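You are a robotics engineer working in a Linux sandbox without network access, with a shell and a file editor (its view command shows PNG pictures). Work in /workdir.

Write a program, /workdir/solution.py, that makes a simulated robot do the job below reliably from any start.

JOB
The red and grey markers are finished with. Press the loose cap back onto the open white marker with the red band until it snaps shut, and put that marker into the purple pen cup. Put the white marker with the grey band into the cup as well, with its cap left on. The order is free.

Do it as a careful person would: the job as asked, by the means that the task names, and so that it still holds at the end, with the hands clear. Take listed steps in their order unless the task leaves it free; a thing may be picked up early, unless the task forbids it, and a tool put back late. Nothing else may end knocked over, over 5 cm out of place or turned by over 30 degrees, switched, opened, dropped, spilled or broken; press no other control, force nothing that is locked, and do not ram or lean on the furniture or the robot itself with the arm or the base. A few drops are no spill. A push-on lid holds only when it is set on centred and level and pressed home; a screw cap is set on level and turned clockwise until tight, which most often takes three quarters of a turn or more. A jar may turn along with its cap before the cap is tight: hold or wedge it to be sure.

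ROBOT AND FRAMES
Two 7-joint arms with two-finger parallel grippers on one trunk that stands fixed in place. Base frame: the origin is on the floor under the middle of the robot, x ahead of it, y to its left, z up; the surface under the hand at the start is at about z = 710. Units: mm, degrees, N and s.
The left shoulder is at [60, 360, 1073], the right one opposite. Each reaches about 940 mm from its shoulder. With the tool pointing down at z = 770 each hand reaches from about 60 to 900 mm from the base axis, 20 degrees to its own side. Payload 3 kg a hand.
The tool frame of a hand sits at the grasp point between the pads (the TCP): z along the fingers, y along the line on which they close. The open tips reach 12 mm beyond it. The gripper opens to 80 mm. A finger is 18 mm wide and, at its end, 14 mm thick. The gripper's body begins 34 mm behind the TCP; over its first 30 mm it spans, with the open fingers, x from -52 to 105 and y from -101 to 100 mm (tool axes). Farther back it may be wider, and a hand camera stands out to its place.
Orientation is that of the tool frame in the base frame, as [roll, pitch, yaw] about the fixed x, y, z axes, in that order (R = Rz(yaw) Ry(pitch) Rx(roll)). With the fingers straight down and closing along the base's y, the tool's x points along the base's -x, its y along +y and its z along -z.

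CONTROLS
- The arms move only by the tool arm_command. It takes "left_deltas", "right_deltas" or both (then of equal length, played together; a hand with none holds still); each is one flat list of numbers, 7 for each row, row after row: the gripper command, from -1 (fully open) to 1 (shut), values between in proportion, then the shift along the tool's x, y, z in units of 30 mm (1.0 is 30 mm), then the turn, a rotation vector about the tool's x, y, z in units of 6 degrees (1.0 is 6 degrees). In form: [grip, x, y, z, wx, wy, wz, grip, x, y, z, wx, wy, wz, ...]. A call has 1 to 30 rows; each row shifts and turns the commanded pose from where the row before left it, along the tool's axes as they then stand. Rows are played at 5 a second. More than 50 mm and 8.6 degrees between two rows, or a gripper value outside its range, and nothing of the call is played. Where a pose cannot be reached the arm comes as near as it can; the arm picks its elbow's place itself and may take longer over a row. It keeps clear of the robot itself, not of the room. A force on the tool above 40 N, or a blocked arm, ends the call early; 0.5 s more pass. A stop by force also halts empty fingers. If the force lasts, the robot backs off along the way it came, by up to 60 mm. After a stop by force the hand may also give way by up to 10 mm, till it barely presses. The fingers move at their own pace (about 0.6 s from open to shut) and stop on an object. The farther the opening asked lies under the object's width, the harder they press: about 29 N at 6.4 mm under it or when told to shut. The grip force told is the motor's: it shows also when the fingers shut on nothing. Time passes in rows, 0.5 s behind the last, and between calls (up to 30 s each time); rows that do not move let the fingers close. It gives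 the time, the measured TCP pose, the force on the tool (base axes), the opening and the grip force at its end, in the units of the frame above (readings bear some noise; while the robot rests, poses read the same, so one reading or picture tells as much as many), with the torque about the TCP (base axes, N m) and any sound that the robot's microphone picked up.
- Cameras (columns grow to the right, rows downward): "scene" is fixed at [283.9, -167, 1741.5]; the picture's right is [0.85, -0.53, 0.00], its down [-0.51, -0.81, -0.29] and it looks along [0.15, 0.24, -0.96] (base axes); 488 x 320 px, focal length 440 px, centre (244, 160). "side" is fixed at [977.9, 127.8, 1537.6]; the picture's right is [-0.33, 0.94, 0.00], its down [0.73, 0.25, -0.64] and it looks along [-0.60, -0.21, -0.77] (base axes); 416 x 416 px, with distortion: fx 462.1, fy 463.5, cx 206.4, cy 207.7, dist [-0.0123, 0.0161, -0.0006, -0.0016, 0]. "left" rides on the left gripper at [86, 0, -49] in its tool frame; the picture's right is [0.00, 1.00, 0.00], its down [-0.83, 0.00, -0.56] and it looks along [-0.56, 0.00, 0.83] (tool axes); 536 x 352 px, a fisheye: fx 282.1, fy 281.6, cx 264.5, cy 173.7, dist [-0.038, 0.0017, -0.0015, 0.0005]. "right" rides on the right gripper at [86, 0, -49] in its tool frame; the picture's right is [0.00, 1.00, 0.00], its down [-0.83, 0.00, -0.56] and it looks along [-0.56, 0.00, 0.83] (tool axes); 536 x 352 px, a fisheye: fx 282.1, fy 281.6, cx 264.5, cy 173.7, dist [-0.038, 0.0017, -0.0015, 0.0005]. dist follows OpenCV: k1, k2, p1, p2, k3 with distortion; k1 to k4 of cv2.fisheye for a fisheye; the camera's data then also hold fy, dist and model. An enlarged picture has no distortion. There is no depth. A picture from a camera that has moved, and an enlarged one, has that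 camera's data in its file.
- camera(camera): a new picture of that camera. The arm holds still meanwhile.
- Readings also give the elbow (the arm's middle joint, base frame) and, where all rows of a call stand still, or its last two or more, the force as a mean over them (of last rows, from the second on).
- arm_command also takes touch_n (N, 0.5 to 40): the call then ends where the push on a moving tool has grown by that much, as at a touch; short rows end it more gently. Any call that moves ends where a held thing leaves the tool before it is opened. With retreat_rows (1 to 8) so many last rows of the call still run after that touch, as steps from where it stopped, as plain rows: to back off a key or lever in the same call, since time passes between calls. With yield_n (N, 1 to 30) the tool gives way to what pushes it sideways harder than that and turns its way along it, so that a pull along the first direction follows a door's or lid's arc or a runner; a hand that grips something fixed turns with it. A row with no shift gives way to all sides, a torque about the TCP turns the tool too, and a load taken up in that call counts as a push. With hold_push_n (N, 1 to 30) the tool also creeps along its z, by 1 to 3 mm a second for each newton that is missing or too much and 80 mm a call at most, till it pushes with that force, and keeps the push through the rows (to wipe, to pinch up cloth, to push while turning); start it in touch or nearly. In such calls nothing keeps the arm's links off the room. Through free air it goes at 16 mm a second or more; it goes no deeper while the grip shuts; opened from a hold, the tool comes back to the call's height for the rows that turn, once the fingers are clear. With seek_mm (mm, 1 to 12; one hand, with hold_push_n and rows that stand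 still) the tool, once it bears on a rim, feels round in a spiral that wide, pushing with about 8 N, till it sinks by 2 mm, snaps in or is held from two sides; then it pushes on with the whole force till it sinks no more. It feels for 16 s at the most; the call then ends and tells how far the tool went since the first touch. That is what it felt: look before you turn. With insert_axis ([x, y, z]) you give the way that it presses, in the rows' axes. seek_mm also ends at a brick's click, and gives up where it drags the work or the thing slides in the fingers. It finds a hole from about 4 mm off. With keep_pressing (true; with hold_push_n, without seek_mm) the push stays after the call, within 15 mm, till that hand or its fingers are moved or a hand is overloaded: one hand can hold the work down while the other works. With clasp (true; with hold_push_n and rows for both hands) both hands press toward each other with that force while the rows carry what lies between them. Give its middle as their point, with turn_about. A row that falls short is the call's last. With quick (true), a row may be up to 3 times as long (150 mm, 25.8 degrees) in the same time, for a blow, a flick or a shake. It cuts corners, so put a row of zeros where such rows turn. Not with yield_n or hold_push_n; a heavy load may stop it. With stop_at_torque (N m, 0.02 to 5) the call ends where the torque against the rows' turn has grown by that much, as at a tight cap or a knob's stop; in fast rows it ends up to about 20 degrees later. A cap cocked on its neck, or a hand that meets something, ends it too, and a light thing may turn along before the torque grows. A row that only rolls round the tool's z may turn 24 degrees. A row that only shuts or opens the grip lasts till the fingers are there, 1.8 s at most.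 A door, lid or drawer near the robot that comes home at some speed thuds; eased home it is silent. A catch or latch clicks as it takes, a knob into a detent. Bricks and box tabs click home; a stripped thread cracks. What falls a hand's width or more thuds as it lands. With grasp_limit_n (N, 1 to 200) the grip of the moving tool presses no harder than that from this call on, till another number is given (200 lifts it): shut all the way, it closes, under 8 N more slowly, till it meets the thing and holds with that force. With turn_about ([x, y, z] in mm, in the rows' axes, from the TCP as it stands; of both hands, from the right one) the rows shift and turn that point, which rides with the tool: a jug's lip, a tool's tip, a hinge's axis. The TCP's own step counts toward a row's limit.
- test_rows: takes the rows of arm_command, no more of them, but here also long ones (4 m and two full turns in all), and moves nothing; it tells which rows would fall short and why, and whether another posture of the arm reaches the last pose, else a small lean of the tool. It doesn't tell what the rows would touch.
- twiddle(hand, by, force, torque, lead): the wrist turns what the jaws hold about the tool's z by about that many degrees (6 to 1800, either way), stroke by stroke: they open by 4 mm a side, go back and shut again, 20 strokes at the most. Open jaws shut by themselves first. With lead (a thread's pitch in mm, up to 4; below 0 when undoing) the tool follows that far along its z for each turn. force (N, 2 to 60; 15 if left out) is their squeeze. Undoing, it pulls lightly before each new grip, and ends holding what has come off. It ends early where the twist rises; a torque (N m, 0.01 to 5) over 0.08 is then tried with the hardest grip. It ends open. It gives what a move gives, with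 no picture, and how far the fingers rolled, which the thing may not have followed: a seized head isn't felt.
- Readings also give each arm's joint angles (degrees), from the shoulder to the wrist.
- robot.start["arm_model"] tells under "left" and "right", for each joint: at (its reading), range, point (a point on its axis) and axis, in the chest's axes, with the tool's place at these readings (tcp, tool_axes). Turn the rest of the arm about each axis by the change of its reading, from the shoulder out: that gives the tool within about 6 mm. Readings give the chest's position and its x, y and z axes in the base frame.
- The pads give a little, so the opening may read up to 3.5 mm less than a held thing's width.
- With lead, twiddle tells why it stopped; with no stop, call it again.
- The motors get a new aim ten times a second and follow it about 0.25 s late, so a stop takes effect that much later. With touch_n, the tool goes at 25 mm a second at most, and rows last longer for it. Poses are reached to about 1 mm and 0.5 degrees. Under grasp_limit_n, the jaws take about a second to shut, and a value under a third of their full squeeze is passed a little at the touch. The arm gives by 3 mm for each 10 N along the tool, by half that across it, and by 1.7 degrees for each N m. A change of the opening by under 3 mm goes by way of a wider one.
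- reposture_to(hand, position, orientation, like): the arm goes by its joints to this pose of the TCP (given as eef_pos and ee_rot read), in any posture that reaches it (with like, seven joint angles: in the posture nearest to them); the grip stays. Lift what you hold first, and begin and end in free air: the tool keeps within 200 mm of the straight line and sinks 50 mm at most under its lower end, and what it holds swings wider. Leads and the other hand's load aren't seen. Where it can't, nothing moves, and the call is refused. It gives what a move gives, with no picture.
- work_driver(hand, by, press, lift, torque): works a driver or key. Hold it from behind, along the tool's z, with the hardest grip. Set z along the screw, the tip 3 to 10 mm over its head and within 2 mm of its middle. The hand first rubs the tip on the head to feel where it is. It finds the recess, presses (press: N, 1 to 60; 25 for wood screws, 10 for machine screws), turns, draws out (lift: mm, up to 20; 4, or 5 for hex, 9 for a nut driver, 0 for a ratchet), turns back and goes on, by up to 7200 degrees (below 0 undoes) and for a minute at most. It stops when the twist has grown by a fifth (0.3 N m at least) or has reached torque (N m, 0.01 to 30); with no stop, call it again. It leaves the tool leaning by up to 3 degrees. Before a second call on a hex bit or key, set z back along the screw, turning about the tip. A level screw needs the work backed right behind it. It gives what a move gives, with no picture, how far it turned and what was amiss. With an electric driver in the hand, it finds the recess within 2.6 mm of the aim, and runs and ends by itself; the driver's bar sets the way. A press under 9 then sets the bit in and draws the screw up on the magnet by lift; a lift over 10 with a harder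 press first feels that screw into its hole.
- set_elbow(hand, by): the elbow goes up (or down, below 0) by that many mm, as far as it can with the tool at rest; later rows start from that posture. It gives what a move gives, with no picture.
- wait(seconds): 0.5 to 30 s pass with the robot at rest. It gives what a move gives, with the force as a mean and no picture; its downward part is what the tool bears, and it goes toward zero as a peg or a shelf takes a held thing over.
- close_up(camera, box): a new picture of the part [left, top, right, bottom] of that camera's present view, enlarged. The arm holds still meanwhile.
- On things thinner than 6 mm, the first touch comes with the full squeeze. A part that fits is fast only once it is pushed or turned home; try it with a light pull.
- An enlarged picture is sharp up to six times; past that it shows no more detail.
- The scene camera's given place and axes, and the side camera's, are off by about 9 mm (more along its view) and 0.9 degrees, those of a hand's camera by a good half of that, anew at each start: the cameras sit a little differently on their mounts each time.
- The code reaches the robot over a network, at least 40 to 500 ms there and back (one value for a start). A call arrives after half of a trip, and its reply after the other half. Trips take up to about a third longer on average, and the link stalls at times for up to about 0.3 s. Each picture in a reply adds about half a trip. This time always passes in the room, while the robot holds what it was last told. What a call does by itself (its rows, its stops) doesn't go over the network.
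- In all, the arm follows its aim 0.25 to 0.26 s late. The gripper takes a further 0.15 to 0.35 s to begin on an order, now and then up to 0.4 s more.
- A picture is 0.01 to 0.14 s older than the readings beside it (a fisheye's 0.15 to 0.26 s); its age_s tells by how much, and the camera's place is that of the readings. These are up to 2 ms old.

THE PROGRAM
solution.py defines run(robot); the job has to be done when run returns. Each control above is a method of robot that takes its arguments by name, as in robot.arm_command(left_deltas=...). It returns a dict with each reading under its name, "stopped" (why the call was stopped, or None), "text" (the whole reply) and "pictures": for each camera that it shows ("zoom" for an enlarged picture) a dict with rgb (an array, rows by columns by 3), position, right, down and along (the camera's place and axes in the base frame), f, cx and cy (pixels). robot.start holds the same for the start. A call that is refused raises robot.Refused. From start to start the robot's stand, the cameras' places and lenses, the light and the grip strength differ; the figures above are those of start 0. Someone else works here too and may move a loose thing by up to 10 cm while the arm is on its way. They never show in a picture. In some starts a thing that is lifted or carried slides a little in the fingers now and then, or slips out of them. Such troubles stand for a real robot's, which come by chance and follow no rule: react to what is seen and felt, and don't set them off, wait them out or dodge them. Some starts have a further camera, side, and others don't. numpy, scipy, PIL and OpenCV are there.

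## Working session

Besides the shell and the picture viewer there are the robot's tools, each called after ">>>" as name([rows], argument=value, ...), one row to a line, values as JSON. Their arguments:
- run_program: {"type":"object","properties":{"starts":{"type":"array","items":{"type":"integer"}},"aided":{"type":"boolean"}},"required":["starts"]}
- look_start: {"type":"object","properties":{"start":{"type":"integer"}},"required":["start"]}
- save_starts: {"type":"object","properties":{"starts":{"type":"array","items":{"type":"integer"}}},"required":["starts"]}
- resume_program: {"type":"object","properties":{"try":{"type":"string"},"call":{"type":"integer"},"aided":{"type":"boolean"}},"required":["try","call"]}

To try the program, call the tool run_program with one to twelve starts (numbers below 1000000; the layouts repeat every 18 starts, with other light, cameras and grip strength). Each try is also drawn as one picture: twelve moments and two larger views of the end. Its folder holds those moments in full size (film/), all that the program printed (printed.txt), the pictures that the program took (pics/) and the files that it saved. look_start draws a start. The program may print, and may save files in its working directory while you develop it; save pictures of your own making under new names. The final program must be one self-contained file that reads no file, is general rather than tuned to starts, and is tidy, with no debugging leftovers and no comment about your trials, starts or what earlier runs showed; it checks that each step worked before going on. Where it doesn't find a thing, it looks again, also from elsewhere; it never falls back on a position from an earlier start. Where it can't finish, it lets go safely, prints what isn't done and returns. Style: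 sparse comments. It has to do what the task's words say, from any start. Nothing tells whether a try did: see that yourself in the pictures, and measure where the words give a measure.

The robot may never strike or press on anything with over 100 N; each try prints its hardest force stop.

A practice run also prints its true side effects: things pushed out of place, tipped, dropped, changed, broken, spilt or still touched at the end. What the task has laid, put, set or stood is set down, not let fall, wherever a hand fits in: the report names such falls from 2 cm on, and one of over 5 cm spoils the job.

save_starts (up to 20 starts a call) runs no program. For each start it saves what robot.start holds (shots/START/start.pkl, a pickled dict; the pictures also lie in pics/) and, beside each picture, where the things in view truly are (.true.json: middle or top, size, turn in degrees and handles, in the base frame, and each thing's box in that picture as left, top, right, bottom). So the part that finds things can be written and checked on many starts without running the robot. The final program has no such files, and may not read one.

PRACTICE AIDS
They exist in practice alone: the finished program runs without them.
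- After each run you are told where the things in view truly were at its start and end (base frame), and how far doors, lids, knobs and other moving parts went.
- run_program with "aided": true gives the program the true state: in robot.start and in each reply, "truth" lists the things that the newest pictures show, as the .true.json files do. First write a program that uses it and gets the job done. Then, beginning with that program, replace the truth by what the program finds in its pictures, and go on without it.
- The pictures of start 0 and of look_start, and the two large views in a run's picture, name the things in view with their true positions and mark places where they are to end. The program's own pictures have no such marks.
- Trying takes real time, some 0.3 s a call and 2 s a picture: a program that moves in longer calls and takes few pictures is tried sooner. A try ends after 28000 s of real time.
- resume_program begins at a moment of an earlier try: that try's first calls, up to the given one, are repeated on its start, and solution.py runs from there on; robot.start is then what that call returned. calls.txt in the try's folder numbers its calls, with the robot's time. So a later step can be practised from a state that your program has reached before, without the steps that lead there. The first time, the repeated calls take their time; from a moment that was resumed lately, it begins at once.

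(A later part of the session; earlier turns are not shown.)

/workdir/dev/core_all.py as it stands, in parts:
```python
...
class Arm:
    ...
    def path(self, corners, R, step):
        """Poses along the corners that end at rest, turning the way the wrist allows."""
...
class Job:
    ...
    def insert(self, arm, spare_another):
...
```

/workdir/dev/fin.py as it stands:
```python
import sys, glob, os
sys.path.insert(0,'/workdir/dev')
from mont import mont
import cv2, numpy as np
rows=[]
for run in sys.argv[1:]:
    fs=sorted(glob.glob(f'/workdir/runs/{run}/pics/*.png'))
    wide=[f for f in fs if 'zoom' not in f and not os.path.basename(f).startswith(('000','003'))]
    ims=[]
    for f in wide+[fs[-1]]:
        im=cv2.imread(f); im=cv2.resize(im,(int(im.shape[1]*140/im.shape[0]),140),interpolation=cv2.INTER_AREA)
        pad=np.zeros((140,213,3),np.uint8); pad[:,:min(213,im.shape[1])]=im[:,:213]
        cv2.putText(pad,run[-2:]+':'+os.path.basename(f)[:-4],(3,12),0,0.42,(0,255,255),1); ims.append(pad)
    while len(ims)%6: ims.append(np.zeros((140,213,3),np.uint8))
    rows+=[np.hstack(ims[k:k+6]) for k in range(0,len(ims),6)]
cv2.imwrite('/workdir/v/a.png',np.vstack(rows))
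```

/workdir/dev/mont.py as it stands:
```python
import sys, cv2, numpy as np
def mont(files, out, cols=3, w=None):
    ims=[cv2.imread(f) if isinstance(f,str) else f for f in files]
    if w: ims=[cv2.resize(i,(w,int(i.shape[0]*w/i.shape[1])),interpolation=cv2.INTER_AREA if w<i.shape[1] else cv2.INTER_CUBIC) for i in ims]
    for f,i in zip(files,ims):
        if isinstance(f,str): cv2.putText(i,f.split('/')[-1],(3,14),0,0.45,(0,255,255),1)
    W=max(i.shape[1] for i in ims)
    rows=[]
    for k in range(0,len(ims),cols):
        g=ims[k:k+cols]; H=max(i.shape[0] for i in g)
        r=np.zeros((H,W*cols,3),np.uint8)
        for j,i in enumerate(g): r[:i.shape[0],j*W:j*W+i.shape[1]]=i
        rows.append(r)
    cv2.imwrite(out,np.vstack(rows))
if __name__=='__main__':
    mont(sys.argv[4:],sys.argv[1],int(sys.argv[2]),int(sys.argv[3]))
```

```bash
cd /workdir/runs; for d in 029_*; do echo "$d printed: [$(cat $d/printed.txt)] cameras: $(grep -c ' camera' $d/calls.txt) : $(grep ' camera' $d/calls.txt | awk '{printf "%s(%ds) ", $1, $2}')"; done; python /workdir/dev/fin.py 029_start70 029_start72; cp /workdir/v/a.png /workdir/v/b.png; python - <<'E'
import glob,sys
sys.path.insert(0,'/workdir/dev')
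from mont import mont
import cv2
ims=[]
for d in sorted(glob.glob('/workdir/runs/028_*')+glob.glob('/workdir/runs/029_*')):
    f=sorted(glob.glob(d+'/pics/*.png'))[-3]
    im=cv2.resize(cv2.imread(f),(310,310),interpolation=cv2.INTER_AREA); cv2.putText(im,d[-2:],(4,18),0,0.6,(0,255,255),2); ims.append(im)
mont(ims,'/workdir/v/a.png',4)
E
```

```text
029_start69 printed: [] cameras: 8 : 3(6s) 41(90s) 47(97s) 49(100s) 58(117s) 117(232s) 124(249s) 126(252s) 
029_start70 printed: [] cameras: 12 : 3(5s) 40(82s) 47(93s) 53(99s) 55(102s) 63(117s) 83(146s) 89(153s) 91(155s) 140(247s) 146(259s) 148(261s) 
029_start71 printed: [] cameras: 9 : 3(4s) 40(84s) 47(96s) 53(103s) 55(106s) 63(122s) 119(224s) 125(236s) 127(239s) 
029_start72 printed: [] cameras: 11 : 3(5s) 41(87s) 47(93s) 49(96s) 60(115s) 66(122s) 68(124s) 75(138s) 131(243s) 138(259s) 140(261s) 
029_start73 printed: [] cameras: 8 : 3(6s) 40(95s) 48(110s) 50(113s) 61(136s) 119(255s) 125(268s) 127(272s) 
029_start74 printed: [] cameras: 8 : 3(7s) 41(90s) 47(97s) 49(100s) 58(117s) 116(229s) 123(247s) 125(249s) 
```

View /workdir/v/a.png

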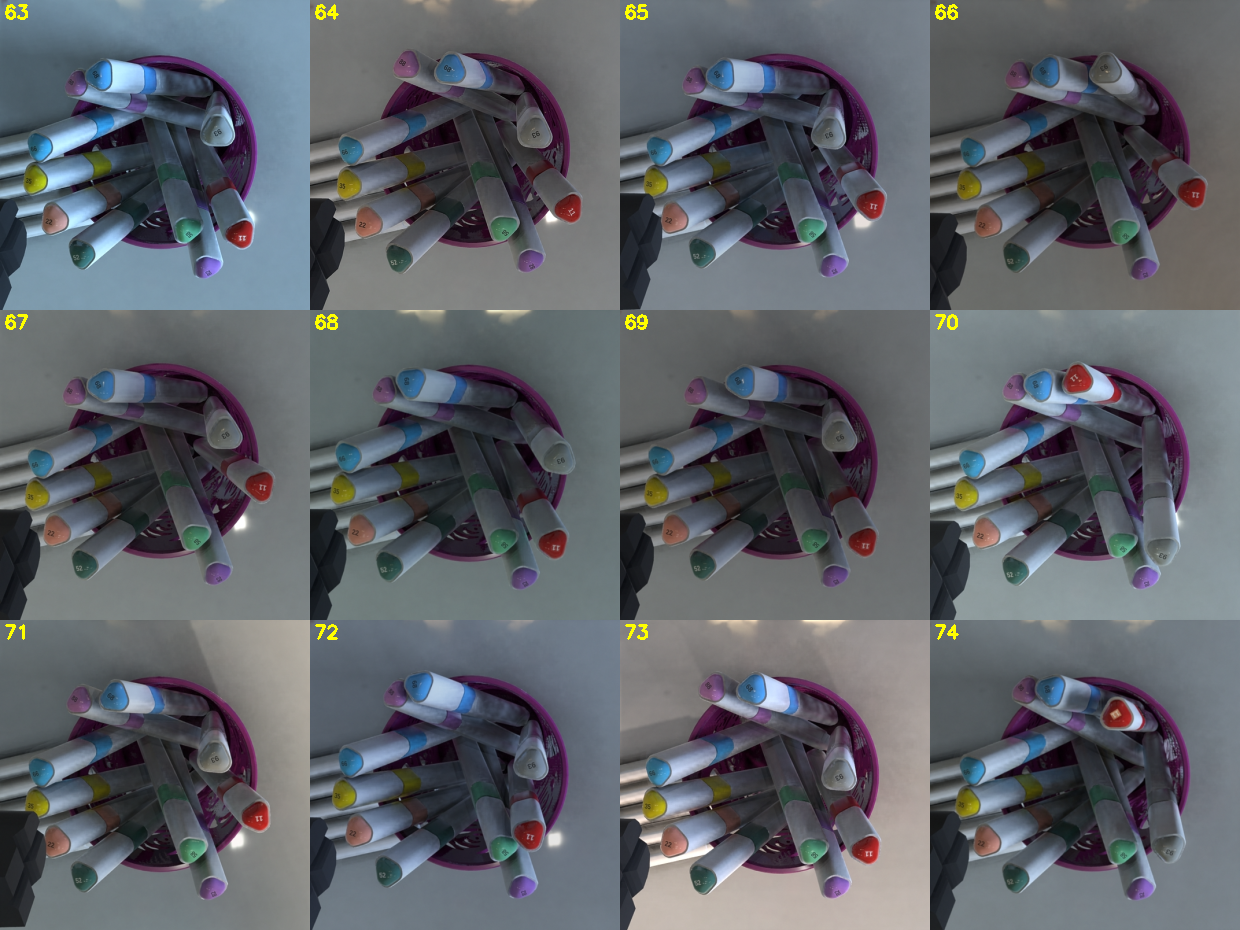

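View /workdir/v/b.png

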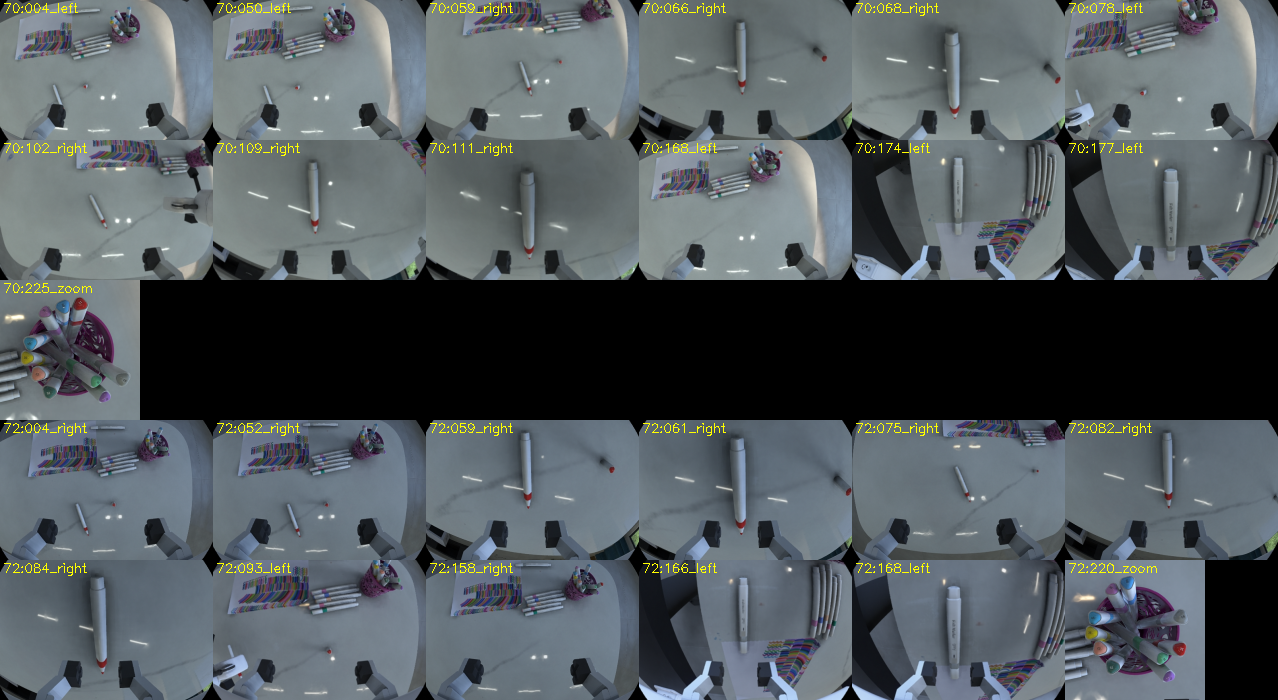

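>>> run_program(starts=[1001,20002,300003,4004,55555,666666])

```text
start 1001: the program ran to its end; ended at 356 s after 170 calls; force stops 0; side effects: none; picture: runs/030_start1001/film.png
truly, at the start (base frame, mm): red marker middle [681.0, -131.0, 716.0], turned -127.0 degrees; pen cup middle [432.0, 111.0, 759.0], turned -90.0 degrees; grey marker middle [330.0, -34.0, 716.0], turned -92.0 degrees; lilac marker cap middle [465.0, 131.0, 820.0], turned -154.0 degrees; mint green marker cap middle [451.0, 123.0, 823.0], turned -139.0 degrees; pine green marker cap middle [463.0, 90.0, 826.0], turned 106.0 degrees; salmon marker cap middle [451.0, 80.0, 829.0], turned 79.0 degrees; light blue marker cap middle [397.0, 117.0, 831.0], turned 27.0 degrees; yellow marker cap middle [438.0, 72.0, 825.0], turned 84.0 degrees; turquoise marker cap middle [423.0, 74.0, 825.0], turned 101.0 degrees; orchid pink marker cap middle [403.0, 87.0, 819.0], turned 62.0 degrees; pine green marker middle [456.0, 109.0, 775.0], turned 106.0 degrees; salmon marker middle [455.0, 94.0, 777.0], turned 79.0 degrees; lilac marker middle [443.0, 118.0, 772.0], turned -154.0 degrees; yellow marker middle [442.0, 93.0, 775.0], turned 84.0 degrees; mint green marker middle [435.0, 107.0, 774.0], turned -139.0 degrees
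truly, at the end (base frame, mm): red marker middle [440.0, 135.0, 777.0], turned -103.0 degrees; pen cup middle [432.0, 110.0, 759.0], turned -89.0 degrees; grey marker middle [418.0, 133.0, 778.0], turned -65.0 degrees; red marker cap middle [440.0, 147.0, 831.0], turned -103.0 degrees; striped drawing middle [402.0, -227.0, 711.0]; grey marker cap middle [418.0, 133.0, 832.0], turned -65.0 degrees; lilac marker cap middle [465.0, 130.0, 821.0], turned -158.0 degrees; mint green marker cap middle [451.0, 121.0, 823.0], turned -138.0 degrees
truly, parts that move: table drawer slides from 0 (shut) to 300 (open) mm: 0 at the start, 0 to 0 on the way, 0 at the end

start 20002: the program ran to its end; ended at 313 s after 164 calls; force stops 0; side effects: none; picture: runs/030_start20002/film.png
truly, at the start (base frame, mm): red marker middle [681.0, -131.0, 716.0], turned -127.0 degrees; pen cup middle [432.0, 111.0, 759.0], turned -90.0 degrees; grey marker middle [330.0, -34.0, 716.0], turned -92.0 degrees; lilac marker cap middle [465.0, 131.0, 820.0], turned -154.0 degrees; mint green marker cap middle [451.0, 123.0, 823.0], turned -139.0 degrees; pine green marker cap middle [463.0, 91.0, 826.0], turned 106.0 degrees; salmon marker cap middle [451.0, 80.0, 829.0], turned 79.0 degrees; light blue marker cap middle [396.0, 117.0, 831.0], turned 27.0 degrees; yellow marker cap middle [438.0, 72.0, 825.0], turned 84.0 degrees; turquoise marker cap middle [423.0, 74.0, 825.0], turned 101.0 degrees; orchid pink marker cap middle [403.0, 87.0, 819.0], turned 62.0 degrees; pine green marker middle [456.0, 109.0, 775.0], turned 106.0 degrees; lilac marker middle [443.0, 118.0, 772.0], turned -154.0 degrees; salmon marker middle [455.0, 94.0, 777.0], turned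 79.0 degrees; yellow marker middle [442.0, 93.0, 775.0], turned 84.0 degrees; mint green marker middle [435.0, 107.0, 774.0], turned -139.0 degrees
truly, at the end (base frame, mm): red marker middle [443.0, 130.0, 778.0], turned -109.0 degrees; pen cup middle [432.0, 110.0, 759.0], turned -90.0 degrees; grey marker middle [418.0, 131.0, 778.0], turned -65.0 degrees; striped drawing middle [402.0, -226.0, 711.0]; red marker cap middle [443.0, 131.0, 832.0], turned -108.0 degrees; grey marker cap middle [418.0, 131.0, 832.0], turned -65.0 degrees; lilac marker cap middle [466.0, 131.0, 821.0], turned -155.0 degrees; mint green marker cap middle [451.0, 122.0, 823.0], turned -140.0 degrees
truly, parts that move: table drawer slides from 0 (shut) to 300 (open) mm: 0 at the start, 0 to 0 on the way, 0 at the end

start 300003: the program ran to its end; ended at 322 s after 172 calls; force stops 0; side effects: none; picture: runs/030_start300003/film.png
truly, at the start (base frame, mm): red marker middle [681.0, -131.0, 716.0], turned -127.0 degrees; pen cup middle [432.0, 111.0, 759.0], turned -90.0 degrees; grey marker middle [330.0, -34.0, 716.0], turned -92.0 degrees; lilac marker cap middle [465.0, 131.0, 820.0], turned -154.0 degrees; mint green marker cap middle [451.0, 123.0, 823.0], turned -139.0 degrees; pine green marker cap middle [463.0, 90.0, 826.0], turned 106.0 degrees; salmon marker cap middle [451.0, 80.0, 829.0], turned 79.0 degrees; yellow marker cap middle [438.0, 72.0, 825.0], turned 84.0 degrees; turquoise marker cap middle [423.0, 74.0, 825.0], turned 101.0 degrees; light blue marker cap middle [397.0, 117.0, 831.0], turned 27.0 degrees; orchid pink marker cap middle [403.0, 87.0, 819.0], turned 62.0 degrees; pine green marker middle [456.0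, 109.0, 775.0], turned 106.0 degrees; salmon marker middle [455.0, 94.0, 777.0], turned 79.0 degrees; lilac marker middle [443.0, 118.0, 772.0], turned -154.0 degrees; yellow marker middle [442.0, 93.0, 775.0], turned 84.0 degrees; mint green marker middle [435.0, 107.0, 774.0], turned -139.0 degrees
truly, at the end (base frame, mm): red marker middle [443.0, 130.0, 778.0], turned -111.0 degrees; pen cup middle [432.0, 111.0, 759.0], turned -90.0 degrees; grey marker middle [418.0, 133.0, 778.0], turned -65.0 degrees; striped drawing middle [402.0, -227.0, 711.0]; red marker cap middle [442.0, 131.0, 832.0], turned -109.0 degrees; grey marker cap middle [418.0, 134.0, 832.0], turned -65.0 degrees; lilac marker cap middle [466.0, 131.0, 820.0], turned -156.0 degrees; mint green marker cap middle [452.0, 122.0, 823.0], turned -139.0 degrees
truly, parts that move: table drawer slides from 0 (shut) to 300 (open) mm: 0 at the start, 0 to 0 on the way, 0 at the end

start 4004: the program ran to its end; ended at 351 s after 175 calls; force stops 0; side effects: none; picture: runs/030_start4004/film.png
truly, at the start (base frame, mm): red marker middle [681.0, -181.0, 716.0], turned -127.0 degrees; pen cup middle [432.0, 61.0, 759.0], turned -90.0 degrees; grey marker middle [330.0, -84.0, 716.0], turned -92.0 degrees; lilac marker cap middle [465.0, 81.0, 820.0], turned -154.0 degrees; mint green marker cap middle [451.0, 73.0, 823.0], turned -139.0 degrees; pine green marker cap middle [463.0, 40.0, 826.0], turned 106.0 degrees; salmon marker cap middle [451.0, 30.0, 829.0], turned 79.0 degrees; light blue marker cap middle [396.0, 67.0, 831.0], turned 27.0 degrees; yellow marker cap middle [438.0, 22.0, 825.0], turned 84.0 degrees; turquoise marker cap middle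 [423.0, 24.0, 825.0], turned 101.0 degrees; orchid pink marker cap middle [403.0, 37.0, 819.0], turned 62.0 degrees; pine green marker middle [456.0, 59.0, 775.0], turned 106.0 degrees; salmon marker middle [455.0, 44.0, 777.0], turned 79.0 degrees; lilac marker middle [443.0, 68.0, 772.0], turned -154.0 degrees; yellow marker middle [442.0, 43.0, 775.0], turned 84.0 degrees; mint green marker middle [435.0, 57.0, 774.0], turned -139.0 degrees
truly, at the end (base frame, mm): red marker middle [443.0, 84.0, 778.0], turned -90.0 degrees; pen cup middle [433.0, 59.0, 759.0], turned -89.0 degrees; grey marker middle [418.0, 84.0, 778.0], turned -62.0 degrees; striped drawing middle [402.0, -277.0, 711.0]

start 55555: the program ran to its end; ended at 352 s after 178 calls; force stops 0; side effects: none; picture: runs/030_start55555/film.png
truly, at the start (base frame, mm): red marker middle [681.0, -131.0, 716.0], turned -127.0 degrees; pen cup middle [432.0, 111.0, 759.0], turned -90.0 degrees; grey marker middle [330.0, -34.0, 716.0], turned -92.0 degrees; lilac marker cap middle [465.0, 131.0, 820.0], turned -154.0 degrees; mint green marker cap middle [451.0, 123.0, 823.0], turned -139.0 degrees; pine green marker cap middle [463.0, 90.0, 826.0], turned 106.0 degrees; salmon marker cap middle [451.0, 80.0, 829.0], turned 79.0 degrees; yellow marker cap middle [438.0, 72.0, 825.0], turned 84.0 degrees; light blue marker cap middle [397.0, 117.0, 831.0], turned 27.0 degrees; turquoise marker cap middle [423.0, 74.0, 825.0], turned 101.0 degrees; orchid pink marker cap middle [403.0, 87.0, 819.0], turned 62.0 degrees; pine green marker middle [456.0, 109.0, 775.0], turned 106.0 degrees; salmon marker middle [455.0, 94.0, 777.0], turned 79.0 degrees; lilac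 marker middle [443.0, 118.0, 772.0], turned -154.0 degrees; yellow marker middle [442.0, 93.0, 775.0], turned 84.0 degrees; mint green marker middle [435.0, 107.0, 774.0], turned -139.0 degrees
truly, at the end (base frame, mm): red marker middle [440.0, 140.0, 778.0], turned -105.0 degrees; pen cup middle [430.0, 111.0, 759.0], turned -88.0 degrees; grey marker middle [425.0, 130.0, 777.0], turned -65.0 degrees; red marker cap middle [441.0, 144.0, 832.0], turned -105.0 degrees; striped drawing middle [402.0, -227.0, 711.0]; grey marker cap middle [414.0, 137.0, 830.0], turned -65.0 degrees; lilac marker cap middle [463.0, 133.0, 820.0], turned -150.0 degrees; mint green marker cap middle [450.0, 124.0, 823.0], turned -137.0 degrees

start 666666: the program ran to its end; ended at 460 s after 227 calls; force stops 0; side effects: none; picture: runs/030_start666666/film.png
truly, at the start (base frame, mm): red marker middle [681.0, -81.0, 716.0], turned -127.0 degrees; pen cup middle [432.0, 161.0, 759.0], turned -90.0 degrees; grey marker middle [330.0, 16.0, 716.0], turned -92.0 degrees; lilac marker cap middle [465.0, 181.0, 820.0], turned -154.0 degrees; mint green marker cap middle [451.0, 173.0, 823.0], turned -139.0 degrees; light blue marker cap middle [397.0, 167.0, 831.0], turned 27.0 degrees; pine green marker cap middle [463.0, 140.0, 826.0], turned 106.0 degrees; salmon marker cap middle [451.0, 130.0, 829.0], turned 79.0 degrees; yellow marker cap middle [438.0, 122.0, 825.0], turned 84.0 degrees; turquoise marker cap middle [423.0, 124.0, 825.0], turned 101.0 degrees; orchid pink marker cap middle [403.0, 137.0, 819.0], turned 62.0 degrees; pine green marker middle [456.0, 159.0, 775.0], turned 106.0 degrees; lilac marker middle [443.0, 168.0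, 772.0], turned -154.0 degrees; light blue marker middle [407.0, 173.0, 777.0], turned 27.0 degrees; salmon marker middle [455.0, 144.0, 777.0], turned 79.0 degrees; mint green marker middle [435.0, 157.0, 774.0], turned -139.0 degrees
truly, at the end (base frame, mm): red marker middle [446.0, 182.0, 777.0], turned -100.0 degrees; pen cup middle [432.0, 160.0, 759.0], turned -90.0 degrees; grey marker middle [418.0, 183.0, 778.0], turned -65.0 degrees; red marker cap middle [452.0, 192.0, 831.0], turned -99.0 degrees; grey marker cap middle [418.0, 183.0, 832.0], turned -65.0 degrees; lilac marker cap middle [466.0, 180.0, 820.0], turned -153.0 degrees; mint green marker cap middle [452.0, 172.0, 823.0], turned -139.0 degrees; light blue marker cap middle [398.0, 148.0, 830.0], turned 32.0 degrees; pine green marker cap middle [463.0, 140.0, 827.0], turned 107.0 degrees; lilac marker middle [443.0, 167.0, 772.0], turned -153.0 degrees; salmon marker cap middle [451.0, 129.0, 829.0], turned 80.0 degrees; pine green marker middle [458.0, 158.0, 776.0], turned 107.0 degrees; orchid pink marker cap middle [403.0, 136.0, 820.0], turned 60.0 degrees; light blue marker middle [404.0, 161.0, 777.0], turned 32.0 degrees; orchid pink marker middle [417.0, 159.0, 772.0], turned 60.0 degrees; turquoise marker cap middle [422.0, 124.0, 826.0], turned 108.0 degrees
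```

```bash
cd /workdir/runs; for d in 030_*; do echo "$d printed: [$(cat $d/printed.txt)] cameras: $(grep -c ' camera' $d/calls.txt) : $(grep ' camera' $d/calls.txt | awk '{printf "%s(%ds) ", $1, $2}')"; done; python /workdir/dev/fin.py 030_start666666 030_start55555 030_start4004; cp /workdir/v/a.png /workdir/v/b.png; cat > /workdir/dev/ends.py <<'E'
import glob,sys
sys.path.insert(0,'/workdir/dev')
from mont import mont
import cv2
ims=[]
for p in sys.argv[1:]:
  for d in sorted(glob.glob(f'/workdir/runs/{p}*')):
    f=sorted(glob.glob(d+'/pics/*.png'))[-3]
    im=cv2.resize(cv2.imread(f),(210,210),interpolation=cv2.INTER_AREA); cv2.putText(im,d.split('start')[-1],(4,18),0,0.6,(0,255,255),2); ims.append(im)
mont(ims,'/workdir/v/a.png',6)
E
python /workdir/dev/ends.py 030_
```

```text
030_start1001 printed: [] cameras: 8 : 3(6s) 40(90s) 48(105s) 50(108s) 59(126s) 116(237s) 122(250s) 124(253s) 
030_start20002 printed: [] cameras: 8 : 3(5s) 40(83s) 48(97s) 50(99s) 58(114s) 112(207s) 118(219s) 120(221s) 
030_start300003 printed: [] cameras: 8 : 3(5s) 40(80s) 48(93s) 50(95s) 61(114s) 118(212s) 124(224s) 126(226s) 
030_start4004 printed: [] cameras: 9 : 3(5s) 40(86s) 47(99s) 53(106s) 55(109s) 64(126s) 123(237s) 129(250s) 131(253s) 
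030_start55555 printed: [] cameras: 11 : 3(5s) 40(85s) 48(100s) 50(102s) 53(108s) 59(115s) 61(117s) 69(133s) 125(237s) 131(251s) 133(253s) 
030_start666666 printed: [] cameras: 17 : 3(5s) 41(96s) 47(104s) 49(106s) 52(112s) 58(119s) 60(122s) 68(139s) 89(177s) 95(186s) 97(188s) 112(220s) 118(230s) 120(233s) 170(337s) 177(354s) 179(357s) 
```

View /workdir/v/a.png

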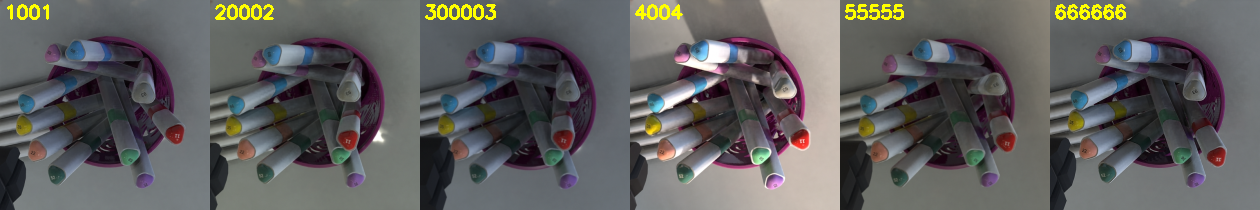

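View /workdir/v/b.png

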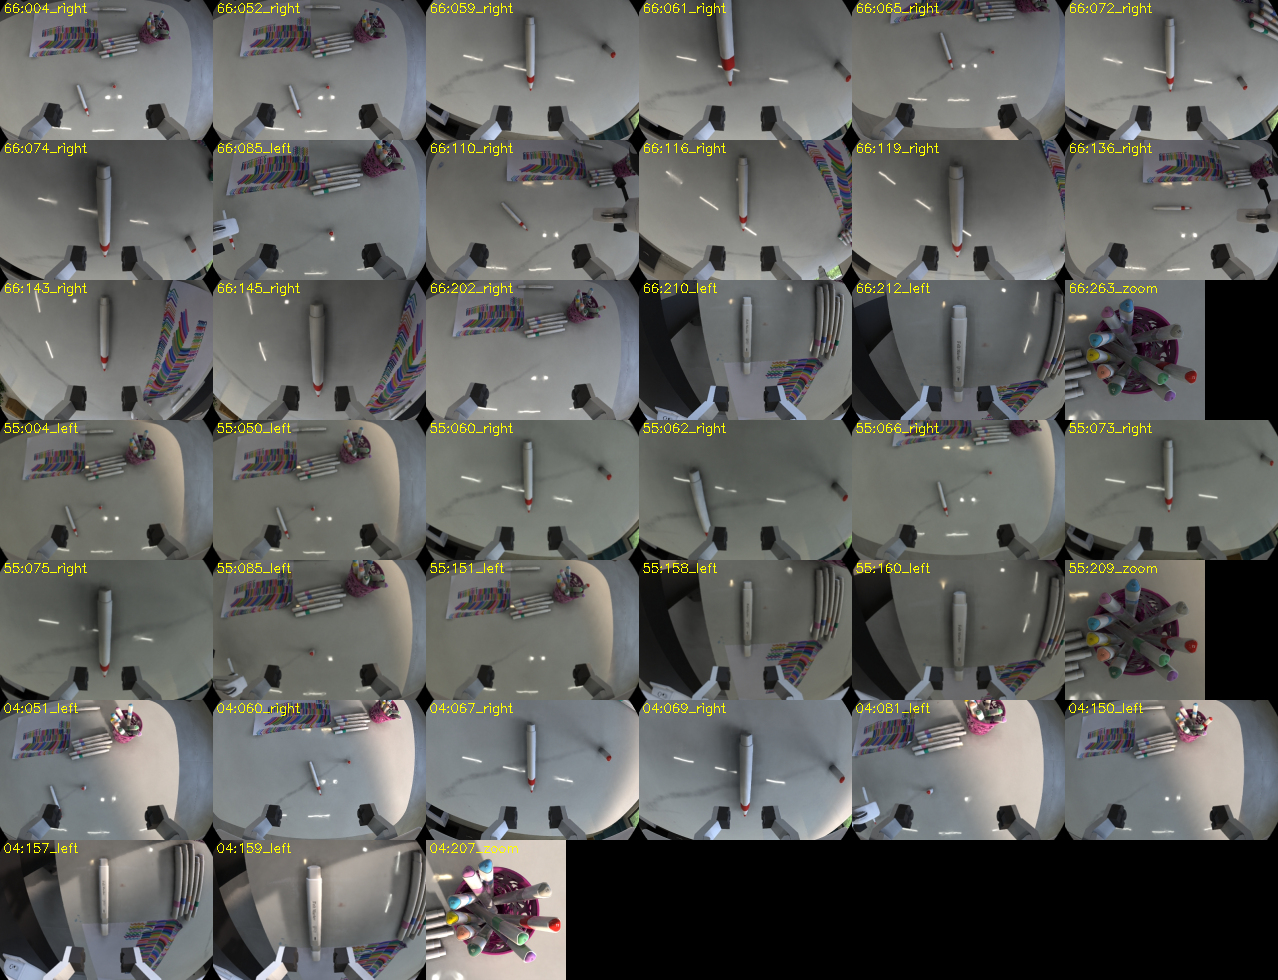

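>>> run_program(starts=[7074,81000,90909,123456,234567,345678])

```text
start 7074: the program ran to its end; ended at 309 s after 170 calls; force stops 0; side effects: none; picture: runs/031_start7074/film.png
truly, at the start (base frame, mm): red marker middle [681.0, -81.0, 716.0], turned -127.0 degrees; pen cup middle [432.0, 161.0, 759.0], turned -90.0 degrees; grey marker middle [330.0, 16.0, 716.0], turned -92.0 degrees; lilac marker cap middle [465.0, 181.0, 820.0], turned -154.0 degrees; mint green marker cap middle [451.0, 173.0, 823.0], turned -139.0 degrees; pine green marker cap middle [463.0, 141.0, 826.0], turned 106.0 degrees; salmon marker cap middle [451.0, 130.0, 829.0], turned 79.0 degrees; light blue marker cap middle [396.0, 167.0, 831.0], turned 27.0 degrees; yellow marker cap middle [438.0, 122.0, 825.0], turned 84.0 degrees; turquoise marker cap middle [423.0, 124.0, 825.0], turned 101.0 degrees; orchid pink marker cap middle [403.0, 137.0, 819.0], turned 62.0 degrees; pine green marker middle [456.0, 159.0, 775.0], turned 106.0 degrees; salmon marker middle [455.0, 144.0, 777.0], turned 79.0 degrees; lilac marker middle [443.0, 168.0, 772.0], turned -154.0 degrees; yellow marker middle [442.0, 143.0, 775.0], turned 84.0 degrees; mint green marker middle [435.0, 157.0, 774.0], turned -139.0 degrees
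truly, at the end (base frame, mm): red marker middle [448.0, 180.0, 777.0], turned -100.0 degrees; pen cup middle [434.0, 159.0, 759.0], turned -90.0 degrees; grey marker middle [420.0, 183.0, 778.0], turned -64.0 degrees; red marker cap middle [454.0, 190.0, 830.0], turned -100.0 degrees; grey marker cap middle [419.0, 183.0, 832.0], turned -64.0 degrees; lilac marker cap middle [468.0, 178.0, 820.0], turned -153.0 degrees; mint green marker cap middle [454.0, 170.0, 823.0], turned -139.0 degrees; light blue marker cap middle [399.0, 149.0, 830.0], turned 27.0 degrees; pine green marker cap middle [464.0, 138.0, 826.0], turned 107.0 degrees; lilac marker middle [445.0, 165.0, 772.0], turned -153.0 degrees; salmon marker cap middle [452.0, 128.0, 829.0], turned 82.0 degrees; pine green marker middle [459.0, 156.0, 775.0], turned 107.0 degrees; light blue marker middle [405.0, 162.0, 777.0], turned 27.0 degrees; orchid pink marker cap middle [404.0, 135.0, 820.0], turned 59.0 degrees; orchid pink marker middle [418.0, 157.0, 772.0], turned 59.0 degrees; mint green marker middle [437.0, 154.0, 774.0], turned -139.0 degrees

start 81000: the program ran to its end; ended at 360 s after 169 calls; force stops 0; side effects: none; picture: runs/031_start81000/film.png
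truly, at the start (base frame, mm): red marker middle [681.0, -81.0, 716.0], turned -127.0 degrees; pen cup middle [432.0, 161.0, 759.0], turned -90.0 degrees; grey marker middle [330.0, 16.0, 716.0], turned -92.0 degrees; lilac marker cap middle [465.0, 181.0, 820.0], turned -154.0 degrees; mint green marker cap middle [451.0, 173.0, 823.0], turned -139.0 degrees; pine green marker cap middle [463.0, 140.0, 826.0], turned 106.0 degrees; light blue marker cap middle [397.0, 167.0, 831.0], turned 27.0 degrees; salmon marker cap middle [451.0, 130.0, 829.0], turned 79.0 degrees; yellow marker cap middle [438.0, 122.0, 825.0], turned 84.0 degrees; turquoise marker cap middle [423.0, 124.0, 825.0], turned 101.0 degrees; orchid pink marker cap middle [403.0, 137.0, 819.0], turned 62.0 degrees; pine green marker middle [456.0, 159.0, 775.0], turned 106.0 degrees; lilac marker middle [443.0, 168.0, 772.0], turned -154.0 degrees; salmon marker middle [455.0, 144.0, 777.0], turned 79.0 degrees; light blue marker middle [407.0, 173.0, 777.0], turned 27.0 degrees; mint green marker middle [435.0, 157.0, 774.0], turned -139.0 degrees
truly, at the end (base frame, mm): red marker middle [439.0, 190.0, 778.0], turned -97.0 degrees; pen cup middle [431.0, 161.0, 759.0], turned -89.0 degrees; grey marker middle [429.0, 181.0, 777.0], turned -81.0 degrees; red marker cap middle [440.0, 195.0, 832.0], turned -97.0 degrees; grey marker cap middle [424.0, 192.0, 830.0], turned -81.0 degrees; lilac marker cap middle [464.0, 181.0, 820.0], turned -153.0 degrees; mint green marker cap middle [450.0, 172.0, 823.0], turned -138.0 degrees; light blue marker cap middle [396.0, 161.0, 831.0], turned 45.0 degrees; pine green marker cap middle [462.0, 141.0, 826.0], turned 108.0 degrees; light blue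 marker middle [403.0, 170.0, 777.0], turned 45.0 degrees; lilac marker middle [442.0, 167.0, 772.0], turned -153.0 degrees; salmon marker cap middle [450.0, 130.0, 829.0], turned 80.0 degrees; pine green marker middle [455.0, 159.0, 775.0], turned 108.0 degrees; orchid pink marker middle [414.0, 160.0, 772.0], turned 48.0 degrees; orchid pink marker cap middle [403.0, 135.0, 819.0], turned 48.0 degrees; mint green marker middle [434.0, 156.0, 774.0], turned -138.0 degrees
truly, parts that move: table drawer slides from 0 (shut) to 300 (open) mm: 0 at the start, 0 to 0 on the way, 0 at the end

start 90909: the program ran to its end; ended at 312 s after 165 calls; force stops 0; side effects: none; picture: runs/031_start90909/film.png
truly, at the start (base frame, mm): red marker middle [681.0, -131.0, 716.0], turned -127.0 degrees; pen cup middle [432.0, 111.0, 759.0], turned -90.0 degrees; grey marker middle [330.0, -34.0, 716.0], turned -92.0 degrees; lilac marker cap middle [465.0, 131.0, 820.0], turned -154.0 degrees; mint green marker cap middle [451.0, 123.0, 823.0], turned -139.0 degrees; pine green marker cap middle [463.0, 90.0, 826.0], turned 106.0 degrees; light blue marker cap middle [397.0, 117.0, 831.0], turned 27.0 degrees; salmon marker cap middle [451.0, 80.0, 829.0], turned 79.0 degrees; yellow marker cap middle [438.0, 72.0, 825.0], turned 84.0 degrees; turquoise marker cap middle [423.0, 74.0, 825.0], turned 101.0 degrees; orchid pink marker cap middle [403.0, 87.0, 819.0], turned 62.0 degrees; pine green marker middle [456.0, 109.0, 775.0], turned 106.0 degrees; lilac marker middle [443.0, 118.0, 772.0], turned -154.0 degrees; light blue marker middle [407.0, 123.0, 777.0], turned 27.0 degrees; salmon marker middle [455.0, 94.0, 777.0], turned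 79.0 degrees; mint green marker middle [435.0, 107.0, 774.0], turned -139.0 degrees
truly, at the end (base frame, mm): red marker middle [445.0, 138.0, 778.0], turned -113.0 degrees; pen cup middle [432.0, 110.0, 759.0], turned -90.0 degrees; grey marker middle [419.0, 132.0, 778.0], turned -65.0 degrees; red marker cap middle [447.0, 142.0, 832.0], turned -113.0 degrees; striped drawing middle [402.0, -227.0, 711.0]; grey marker cap middle [419.0, 132.0, 832.0], turned -65.0 degrees; lilac marker cap middle [465.0, 131.0, 821.0], turned -157.0 degrees; mint green marker cap middle [453.0, 122.0, 823.0], turned -139.0 degrees
truly, parts that move: table drawer slides from 0 (shut) to 300 (open) mm: 0 at the start, 0 to 0 on the way, 0 at the end

start 123456: the program ran to its end; ended at 307 s after 181 calls; force stops 0; side effects: none; picture: runs/031_start123456/film.png
truly, at the start (base frame, mm): red marker middle [681.0, -181.0, 716.0], turned -127.0 degrees; pen cup middle [432.0, 61.0, 759.0], turned -90.0 degrees; grey marker middle [330.0, -84.0, 716.0], turned -92.0 degrees; lilac marker cap middle [465.0, 81.0, 820.0], turned -154.0 degrees; mint green marker cap middle [451.0, 73.0, 823.0], turned -139.0 degrees; pine green marker cap middle [463.0, 40.0, 826.0], turned 106.0 degrees; salmon marker cap middle [451.0, 30.0, 829.0], turned 79.0 degrees; yellow marker cap middle [438.0, 22.0, 825.0], turned 84.0 degrees; light blue marker cap middle [396.0, 67.0, 831.0], turned 27.0 degrees; turquoise marker cap middle [423.0, 24.0, 825.0], turned 101.0 degrees; pine green marker middle [456.0, 59.0, 775.0], turned 106.0 degrees; orchid pink marker cap middle [403.0, 37.0, 819.0], turned 62.0 degrees; salmon marker middle [455.0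, 44.0, 777.0], turned 79.0 degrees; lilac marker middle [443.0, 68.0, 772.0], turned -154.0 degrees; yellow marker middle [442.0, 43.0, 775.0], turned 84.0 degrees; mint green marker middle [435.0, 57.0, 774.0], turned -139.0 degrees
truly, at the end (base frame, mm): red marker middle [445.0, 82.0, 777.0], turned -102.0 degrees; pen cup middle [431.0, 60.0, 759.0], turned -89.0 degrees; grey marker middle [416.0, 80.0, 775.0], turned -65.0 degrees; striped drawing middle [402.0, -277.0, 711.0]
truly, parts that move: table drawer slides from 0 (shut) to 300 (open) mm: 0 at the start, 0 to 0 on the way, 0 at the end

start 234567: the program ran to its end; ended at 390 s after 217 calls; force stops 0; side effects: none; picture: runs/031_start234567/film.png
truly, at the start (base frame, mm): red marker middle [681.0, -131.0, 716.0], turned -127.0 degrees; pen cup middle [432.0, 111.0, 759.0], turned -90.0 degrees; grey marker middle [330.0, -34.0, 716.0], turned -92.0 degrees; lilac marker cap middle [465.0, 131.0, 820.0], turned -154.0 degrees; pine green marker cap middle [463.0, 90.0, 826.0], turned 106.0 degrees; mint green marker cap middle [451.0, 123.0, 823.0], turned -139.0 degrees; salmon marker cap middle [451.0, 80.0, 829.0], turned 79.0 degrees; yellow marker cap middle [438.0, 72.0, 825.0], turned 84.0 degrees; light blue marker cap middle [397.0, 117.0, 831.0], turned 27.0 degrees; turquoise marker cap middle [423.0, 74.0, 825.0], turned 101.0 degrees; orchid pink marker cap middle [403.0, 87.0, 819.0], turned 62.0 degrees; pine green marker middle [456.0, 109.0, 775.0], turned 106.0 degrees; salmon marker middle [455.0, 94.0, 777.0], turned 79.0 degrees; lilac marker middle [443.0, 118.0, 772.0], turned -154.0 degrees; yellow marker middle [442.0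, 93.0, 775.0], turned 84.0 degrees; mint green marker middle [435.0, 107.0, 774.0], turned -139.0 degrees
truly, at the end (base frame, mm): red marker middle [418.0, 138.0, 778.0], turned -66.0 degrees; pen cup middle [432.0, 110.0, 759.0], turned -90.0 degrees; grey marker middle [444.0, 138.0, 778.0], turned -109.0 degrees; grey marker cap middle [452.0, 140.0, 832.0], turned -109.0 degrees; striped drawing middle [402.0, -227.0, 711.0]; red marker cap middle [412.0, 139.0, 832.0], turned -66.0 degrees; lilac marker cap middle [466.0, 129.0, 821.0], turned -169.0 degrees; mint green marker cap middle [450.0, 117.0, 825.0], turned -138.0 degrees; light blue marker cap middle [397.0, 117.0, 831.0], turned 27.0 degrees
truly, parts that move: table drawer slides from 0 (shut) to 300 (open) mm: 0 at the start, 0 to 0 on the way, 0 at the end

start 345678: the program ran to its end; ended at 300 s after 167 calls; force stops 0; side effects: none; picture: runs/031_start345678/film.png
truly, at the start (base frame, mm): red marker middle [681.0, -81.0, 716.0], turned -127.0 degrees; pen cup middle [432.0, 161.0, 759.0], turned -90.0 degrees; grey marker middle [330.0, 16.0, 716.0], turned -92.0 degrees; lilac marker cap middle [465.0, 181.0, 820.0], turned -154.0 degrees; mint green marker cap middle [451.0, 173.0, 823.0], turned -139.0 degrees; pine green marker cap middle [463.0, 140.0, 826.0], turned 106.0 degrees; salmon marker cap middle [451.0, 130.0, 829.0], turned 79.0 degrees; light blue marker cap middle [397.0, 167.0, 831.0], turned 27.0 degrees; yellow marker cap middle [438.0, 122.0, 825.0], turned 84.0 degrees; turquoise marker cap middle [423.0, 124.0, 825.0], turned 101.0 degrees; orchid pink marker cap middle [403.0, 137.0, 819.0], turned 62.0 degrees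; pine green marker middle [456.0, 159.0, 775.0], turned 106.0 degrees; salmon marker middle [455.0, 144.0, 777.0], turned 79.0 degrees; lilac marker middle [443.0, 168.0, 772.0], turned -154.0 degrees; yellow marker middle [442.0, 143.0, 775.0], turned 84.0 degrees; mint green marker middle [435.0, 157.0, 774.0], turned -139.0 degrees
truly, at the end (base frame, mm): red marker middle [443.0, 180.0, 778.0], turned -111.0 degrees; pen cup middle [432.0, 160.0, 759.0], turned -90.0 degrees; grey marker middle [419.0, 184.0, 778.0], turned -65.0 degrees; grey marker cap middle [418.0, 185.0, 832.0], turned -65.0 degrees; red marker cap middle [443.0, 181.0, 832.0], turned -111.0 degrees; lilac marker cap middle [466.0, 181.0, 821.0], turned -157.0 degrees; mint green marker cap middle [451.0, 173.0, 823.0], turned -140.0 degrees; pine green marker cap middle [462.0, 139.0, 827.0], turned 102.0 degrees; light blue marker cap middle [399.0, 144.0, 829.0], turned 21.0 degrees; lilac marker middle [444.0, 167.0, 773.0], turned -157.0 degrees; salmon marker cap middle [451.0, 129.0, 829.0], turned 79.0 degrees; pine green marker middle [459.0, 157.0, 776.0], turned 102.0 degrees; orchid pink marker middle [419.0, 159.0, 772.0], turned 66.0 degrees; orchid pink marker cap middle [404.0, 136.0, 818.0], turned 66.0 degrees; light blue marker middle [404.0, 159.0, 777.0], turned 21.0 degrees; mint green marker middle [435.0, 156.0, 774.0], turned -140.0 degrees
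```

```bash
cd /workdir/runs; for d in 031_*; do echo "$d printed: [$(cat $d/printed.txt)] cameras: $(grep -c ' camera' $d/calls.txt) : $(grep ' camera' $d/calls.txt | awk '{printf "%s(%ds) ", $1, $2}')"; done; python /workdir/dev/fin.py 031_start123456 031_start234567; cp /workdir/v/a.png /workdir/v/b.png; python /workdir/dev/ends.py 031_; cmp /workdir/solution.py /workdir/dev/final_v1.py && echo same
```

```text
031_start123456 printed: [] cameras: 9 : 3(4s) 40(74s) 47(84s) 53(89s) 55(91s) 65(107s) 125(203s) 131(215s) 133(217s) 
031_start234567 printed: [] cameras: 14 : 3(5s) 40(77s) 48(90s) 50(92s) 58(107s) 76(136s) 82(143s) 84(145s) 136(235s) 142(247s) 144(249s) 159(286s) 166(299s) 168(301s) 
031_start345678 printed: [] cameras: 8 : 3(5s) 40(77s) 46(82s) 48(85s) 58(102s) 114(198s) 121(214s) 123(216s) 
031_start7074 printed: [] cameras: 8 : 3(6s) 40(78s) 48(91s) 50(93s) 58(108s) 115(203s) 121(214s) 123(217s) 
031_start81000 printed: [] cameras: 8 : 3(6s) 40(89s) 48(104s) 50(107s) 58(125s) 113(234s) 119(248s) 121(251s) 
031_start90909 printed: [] cameras: 8 : 3(5s) 40(81s) 48(94s) 50(96s) 58(111s) 113(205s) 119(218s) 121(220s) 
same
```

View /workdir/v/a.png

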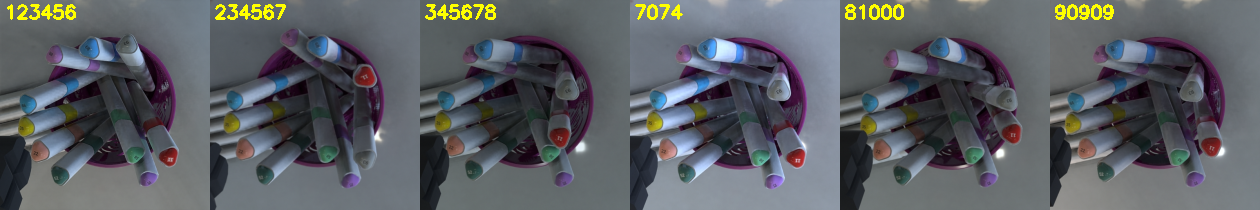

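View /workdir/v/b.png

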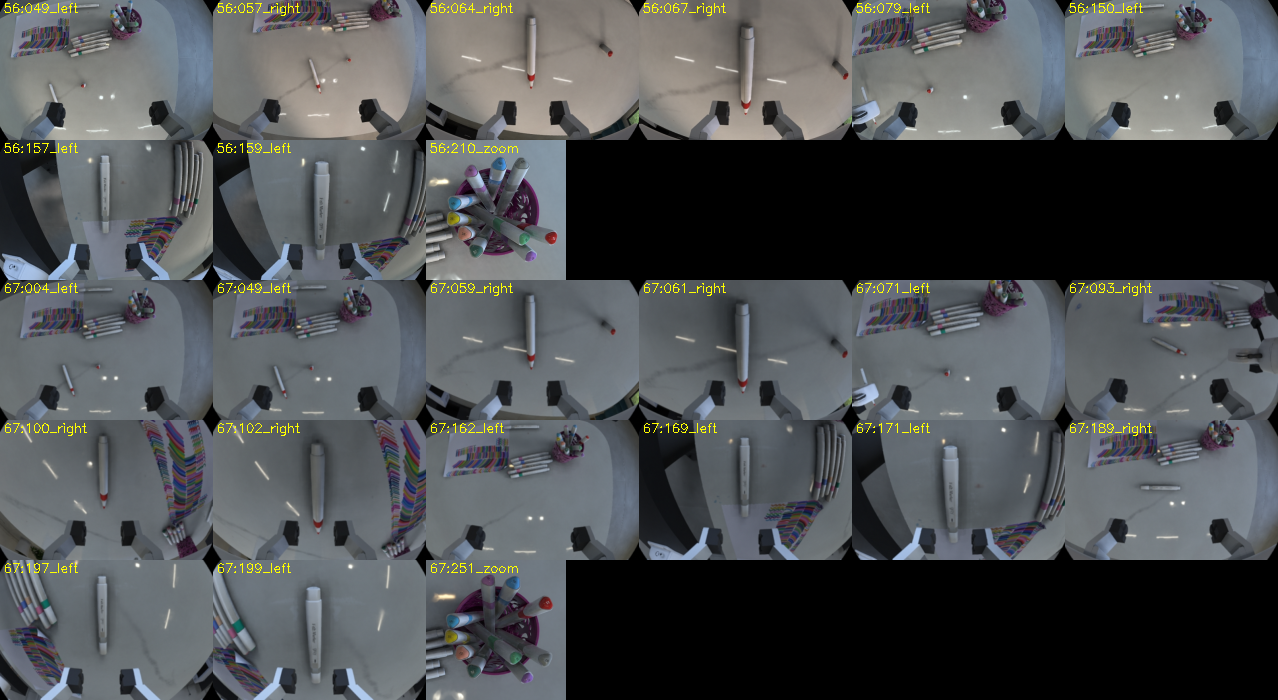

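```bash
cd /workdir/runs; echo 234567; sed -n '143,160p' 031_start234567/calls.txt | tr '\n' ';'; echo; ls 031_start234567/pics | grep png | awk -F_ '$1>168 && $1<192' | tr '\n' ' '; ls 031_start234567/film; echo 66; sed -n '53,64p' 028_start66/calls.txt | tr '\n' ';'; echo; echo 72; sed -n '48,61p' 029_start72/calls.txt | tr '\n' ';'; echo; echo normal; sed -n '122,140p' 031_start7074/calls.txt | tr '\n' ';'; ls 028_start66/film; cd 028_start66/pics; python /workdir/dev/mont.py /workdir/v/a.png 4 300 059_zoom.png 079_zoom.png ../film/04_*.png ../film/05_*.png /workdir/runs/031_start234567/film/08_*.png /workdir/runs/031_start234567/film/09_*.png /workdir/runs/031_start234567/pics/189_right.png
```

```text
234567
143 249.5 s arm_command;144 249.6 s camera;145 251.3 s arm_command;146 252.5 s arm_command;147 253.7 s arm_command;148 255.3 s arm_command;149 256.9 s arm_command;150 258.1 s arm_command;151 259.9 s arm_command;152 261.1 s arm_command;153 266.8 s arm_command;154 268.0 s arm_command;155 270.4 s arm_command;156 276.6 s arm_command;157 281.9 s reposture_to;158 285.9 s arm_command;159 286.0 s camera;160 288.0 s close_up;
169_left.png 171_left.png 189_right.png 190_zoom.png 191_zoom.png 00_0s.png
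01_22s.png
02_62s.png
03_83s.png
04_103s.png
05_122s.png
06_155s.png
07_189s.png
08_225s.png
09_267s.png
10_335s.png
11_390s.png
66
53 110.3 s arm_command;54 110.7 s camera;55 112.7 s arm_command;56 114.5 s arm_command;57 116.5 s arm_command;58 118.0 s arm_command;59 120.0 s arm_command;60 121.4 s arm_command;61 124.0 s arm_command;62 126.7 s arm_command;63 127.0 s camera;64 127.8 s close_up;
72
48 96.0 s arm_command;49 96.2 s camera;50 98.1 s arm_command;51 99.5 s arm_command;52 101.2 s arm_command;53 102.9 s arm_command;54 104.3 s arm_command;55 106.2 s arm_command;56 109.1 s arm_command;57 110.5 s arm_command;58 113.0 s arm_command;59 115.5 s arm_command;60 115.8 s camera;61 116.3 s close_up;
normal
122 216.9 s arm_command;123 217.0 s camera;124 218.7 s arm_command;125 219.9 s arm_command;126 221.5 s arm_command;127 223.1 s arm_command;128 224.2 s arm_command;129 226.1 s arm_command;130 227.2 s arm_command;131 232.8 s arm_command;132 236.8 s arm_command;133 236.9 s close_up;134 238.6 s arm_command;135 241.4 s arm_command;136 242.6 s arm_command;137 243.8 s arm_command;138 245.0 s arm_command;139 246.2 s arm_command;140 248.8 s arm_command;00_0s.png
01_24s.png
02_49s.png
03_88s.png
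04_108s.png
05_129s.png
06_154s.png
07_184s.png
08_221s.png
09_275s.png
10_334s.png
11_374s.png
```

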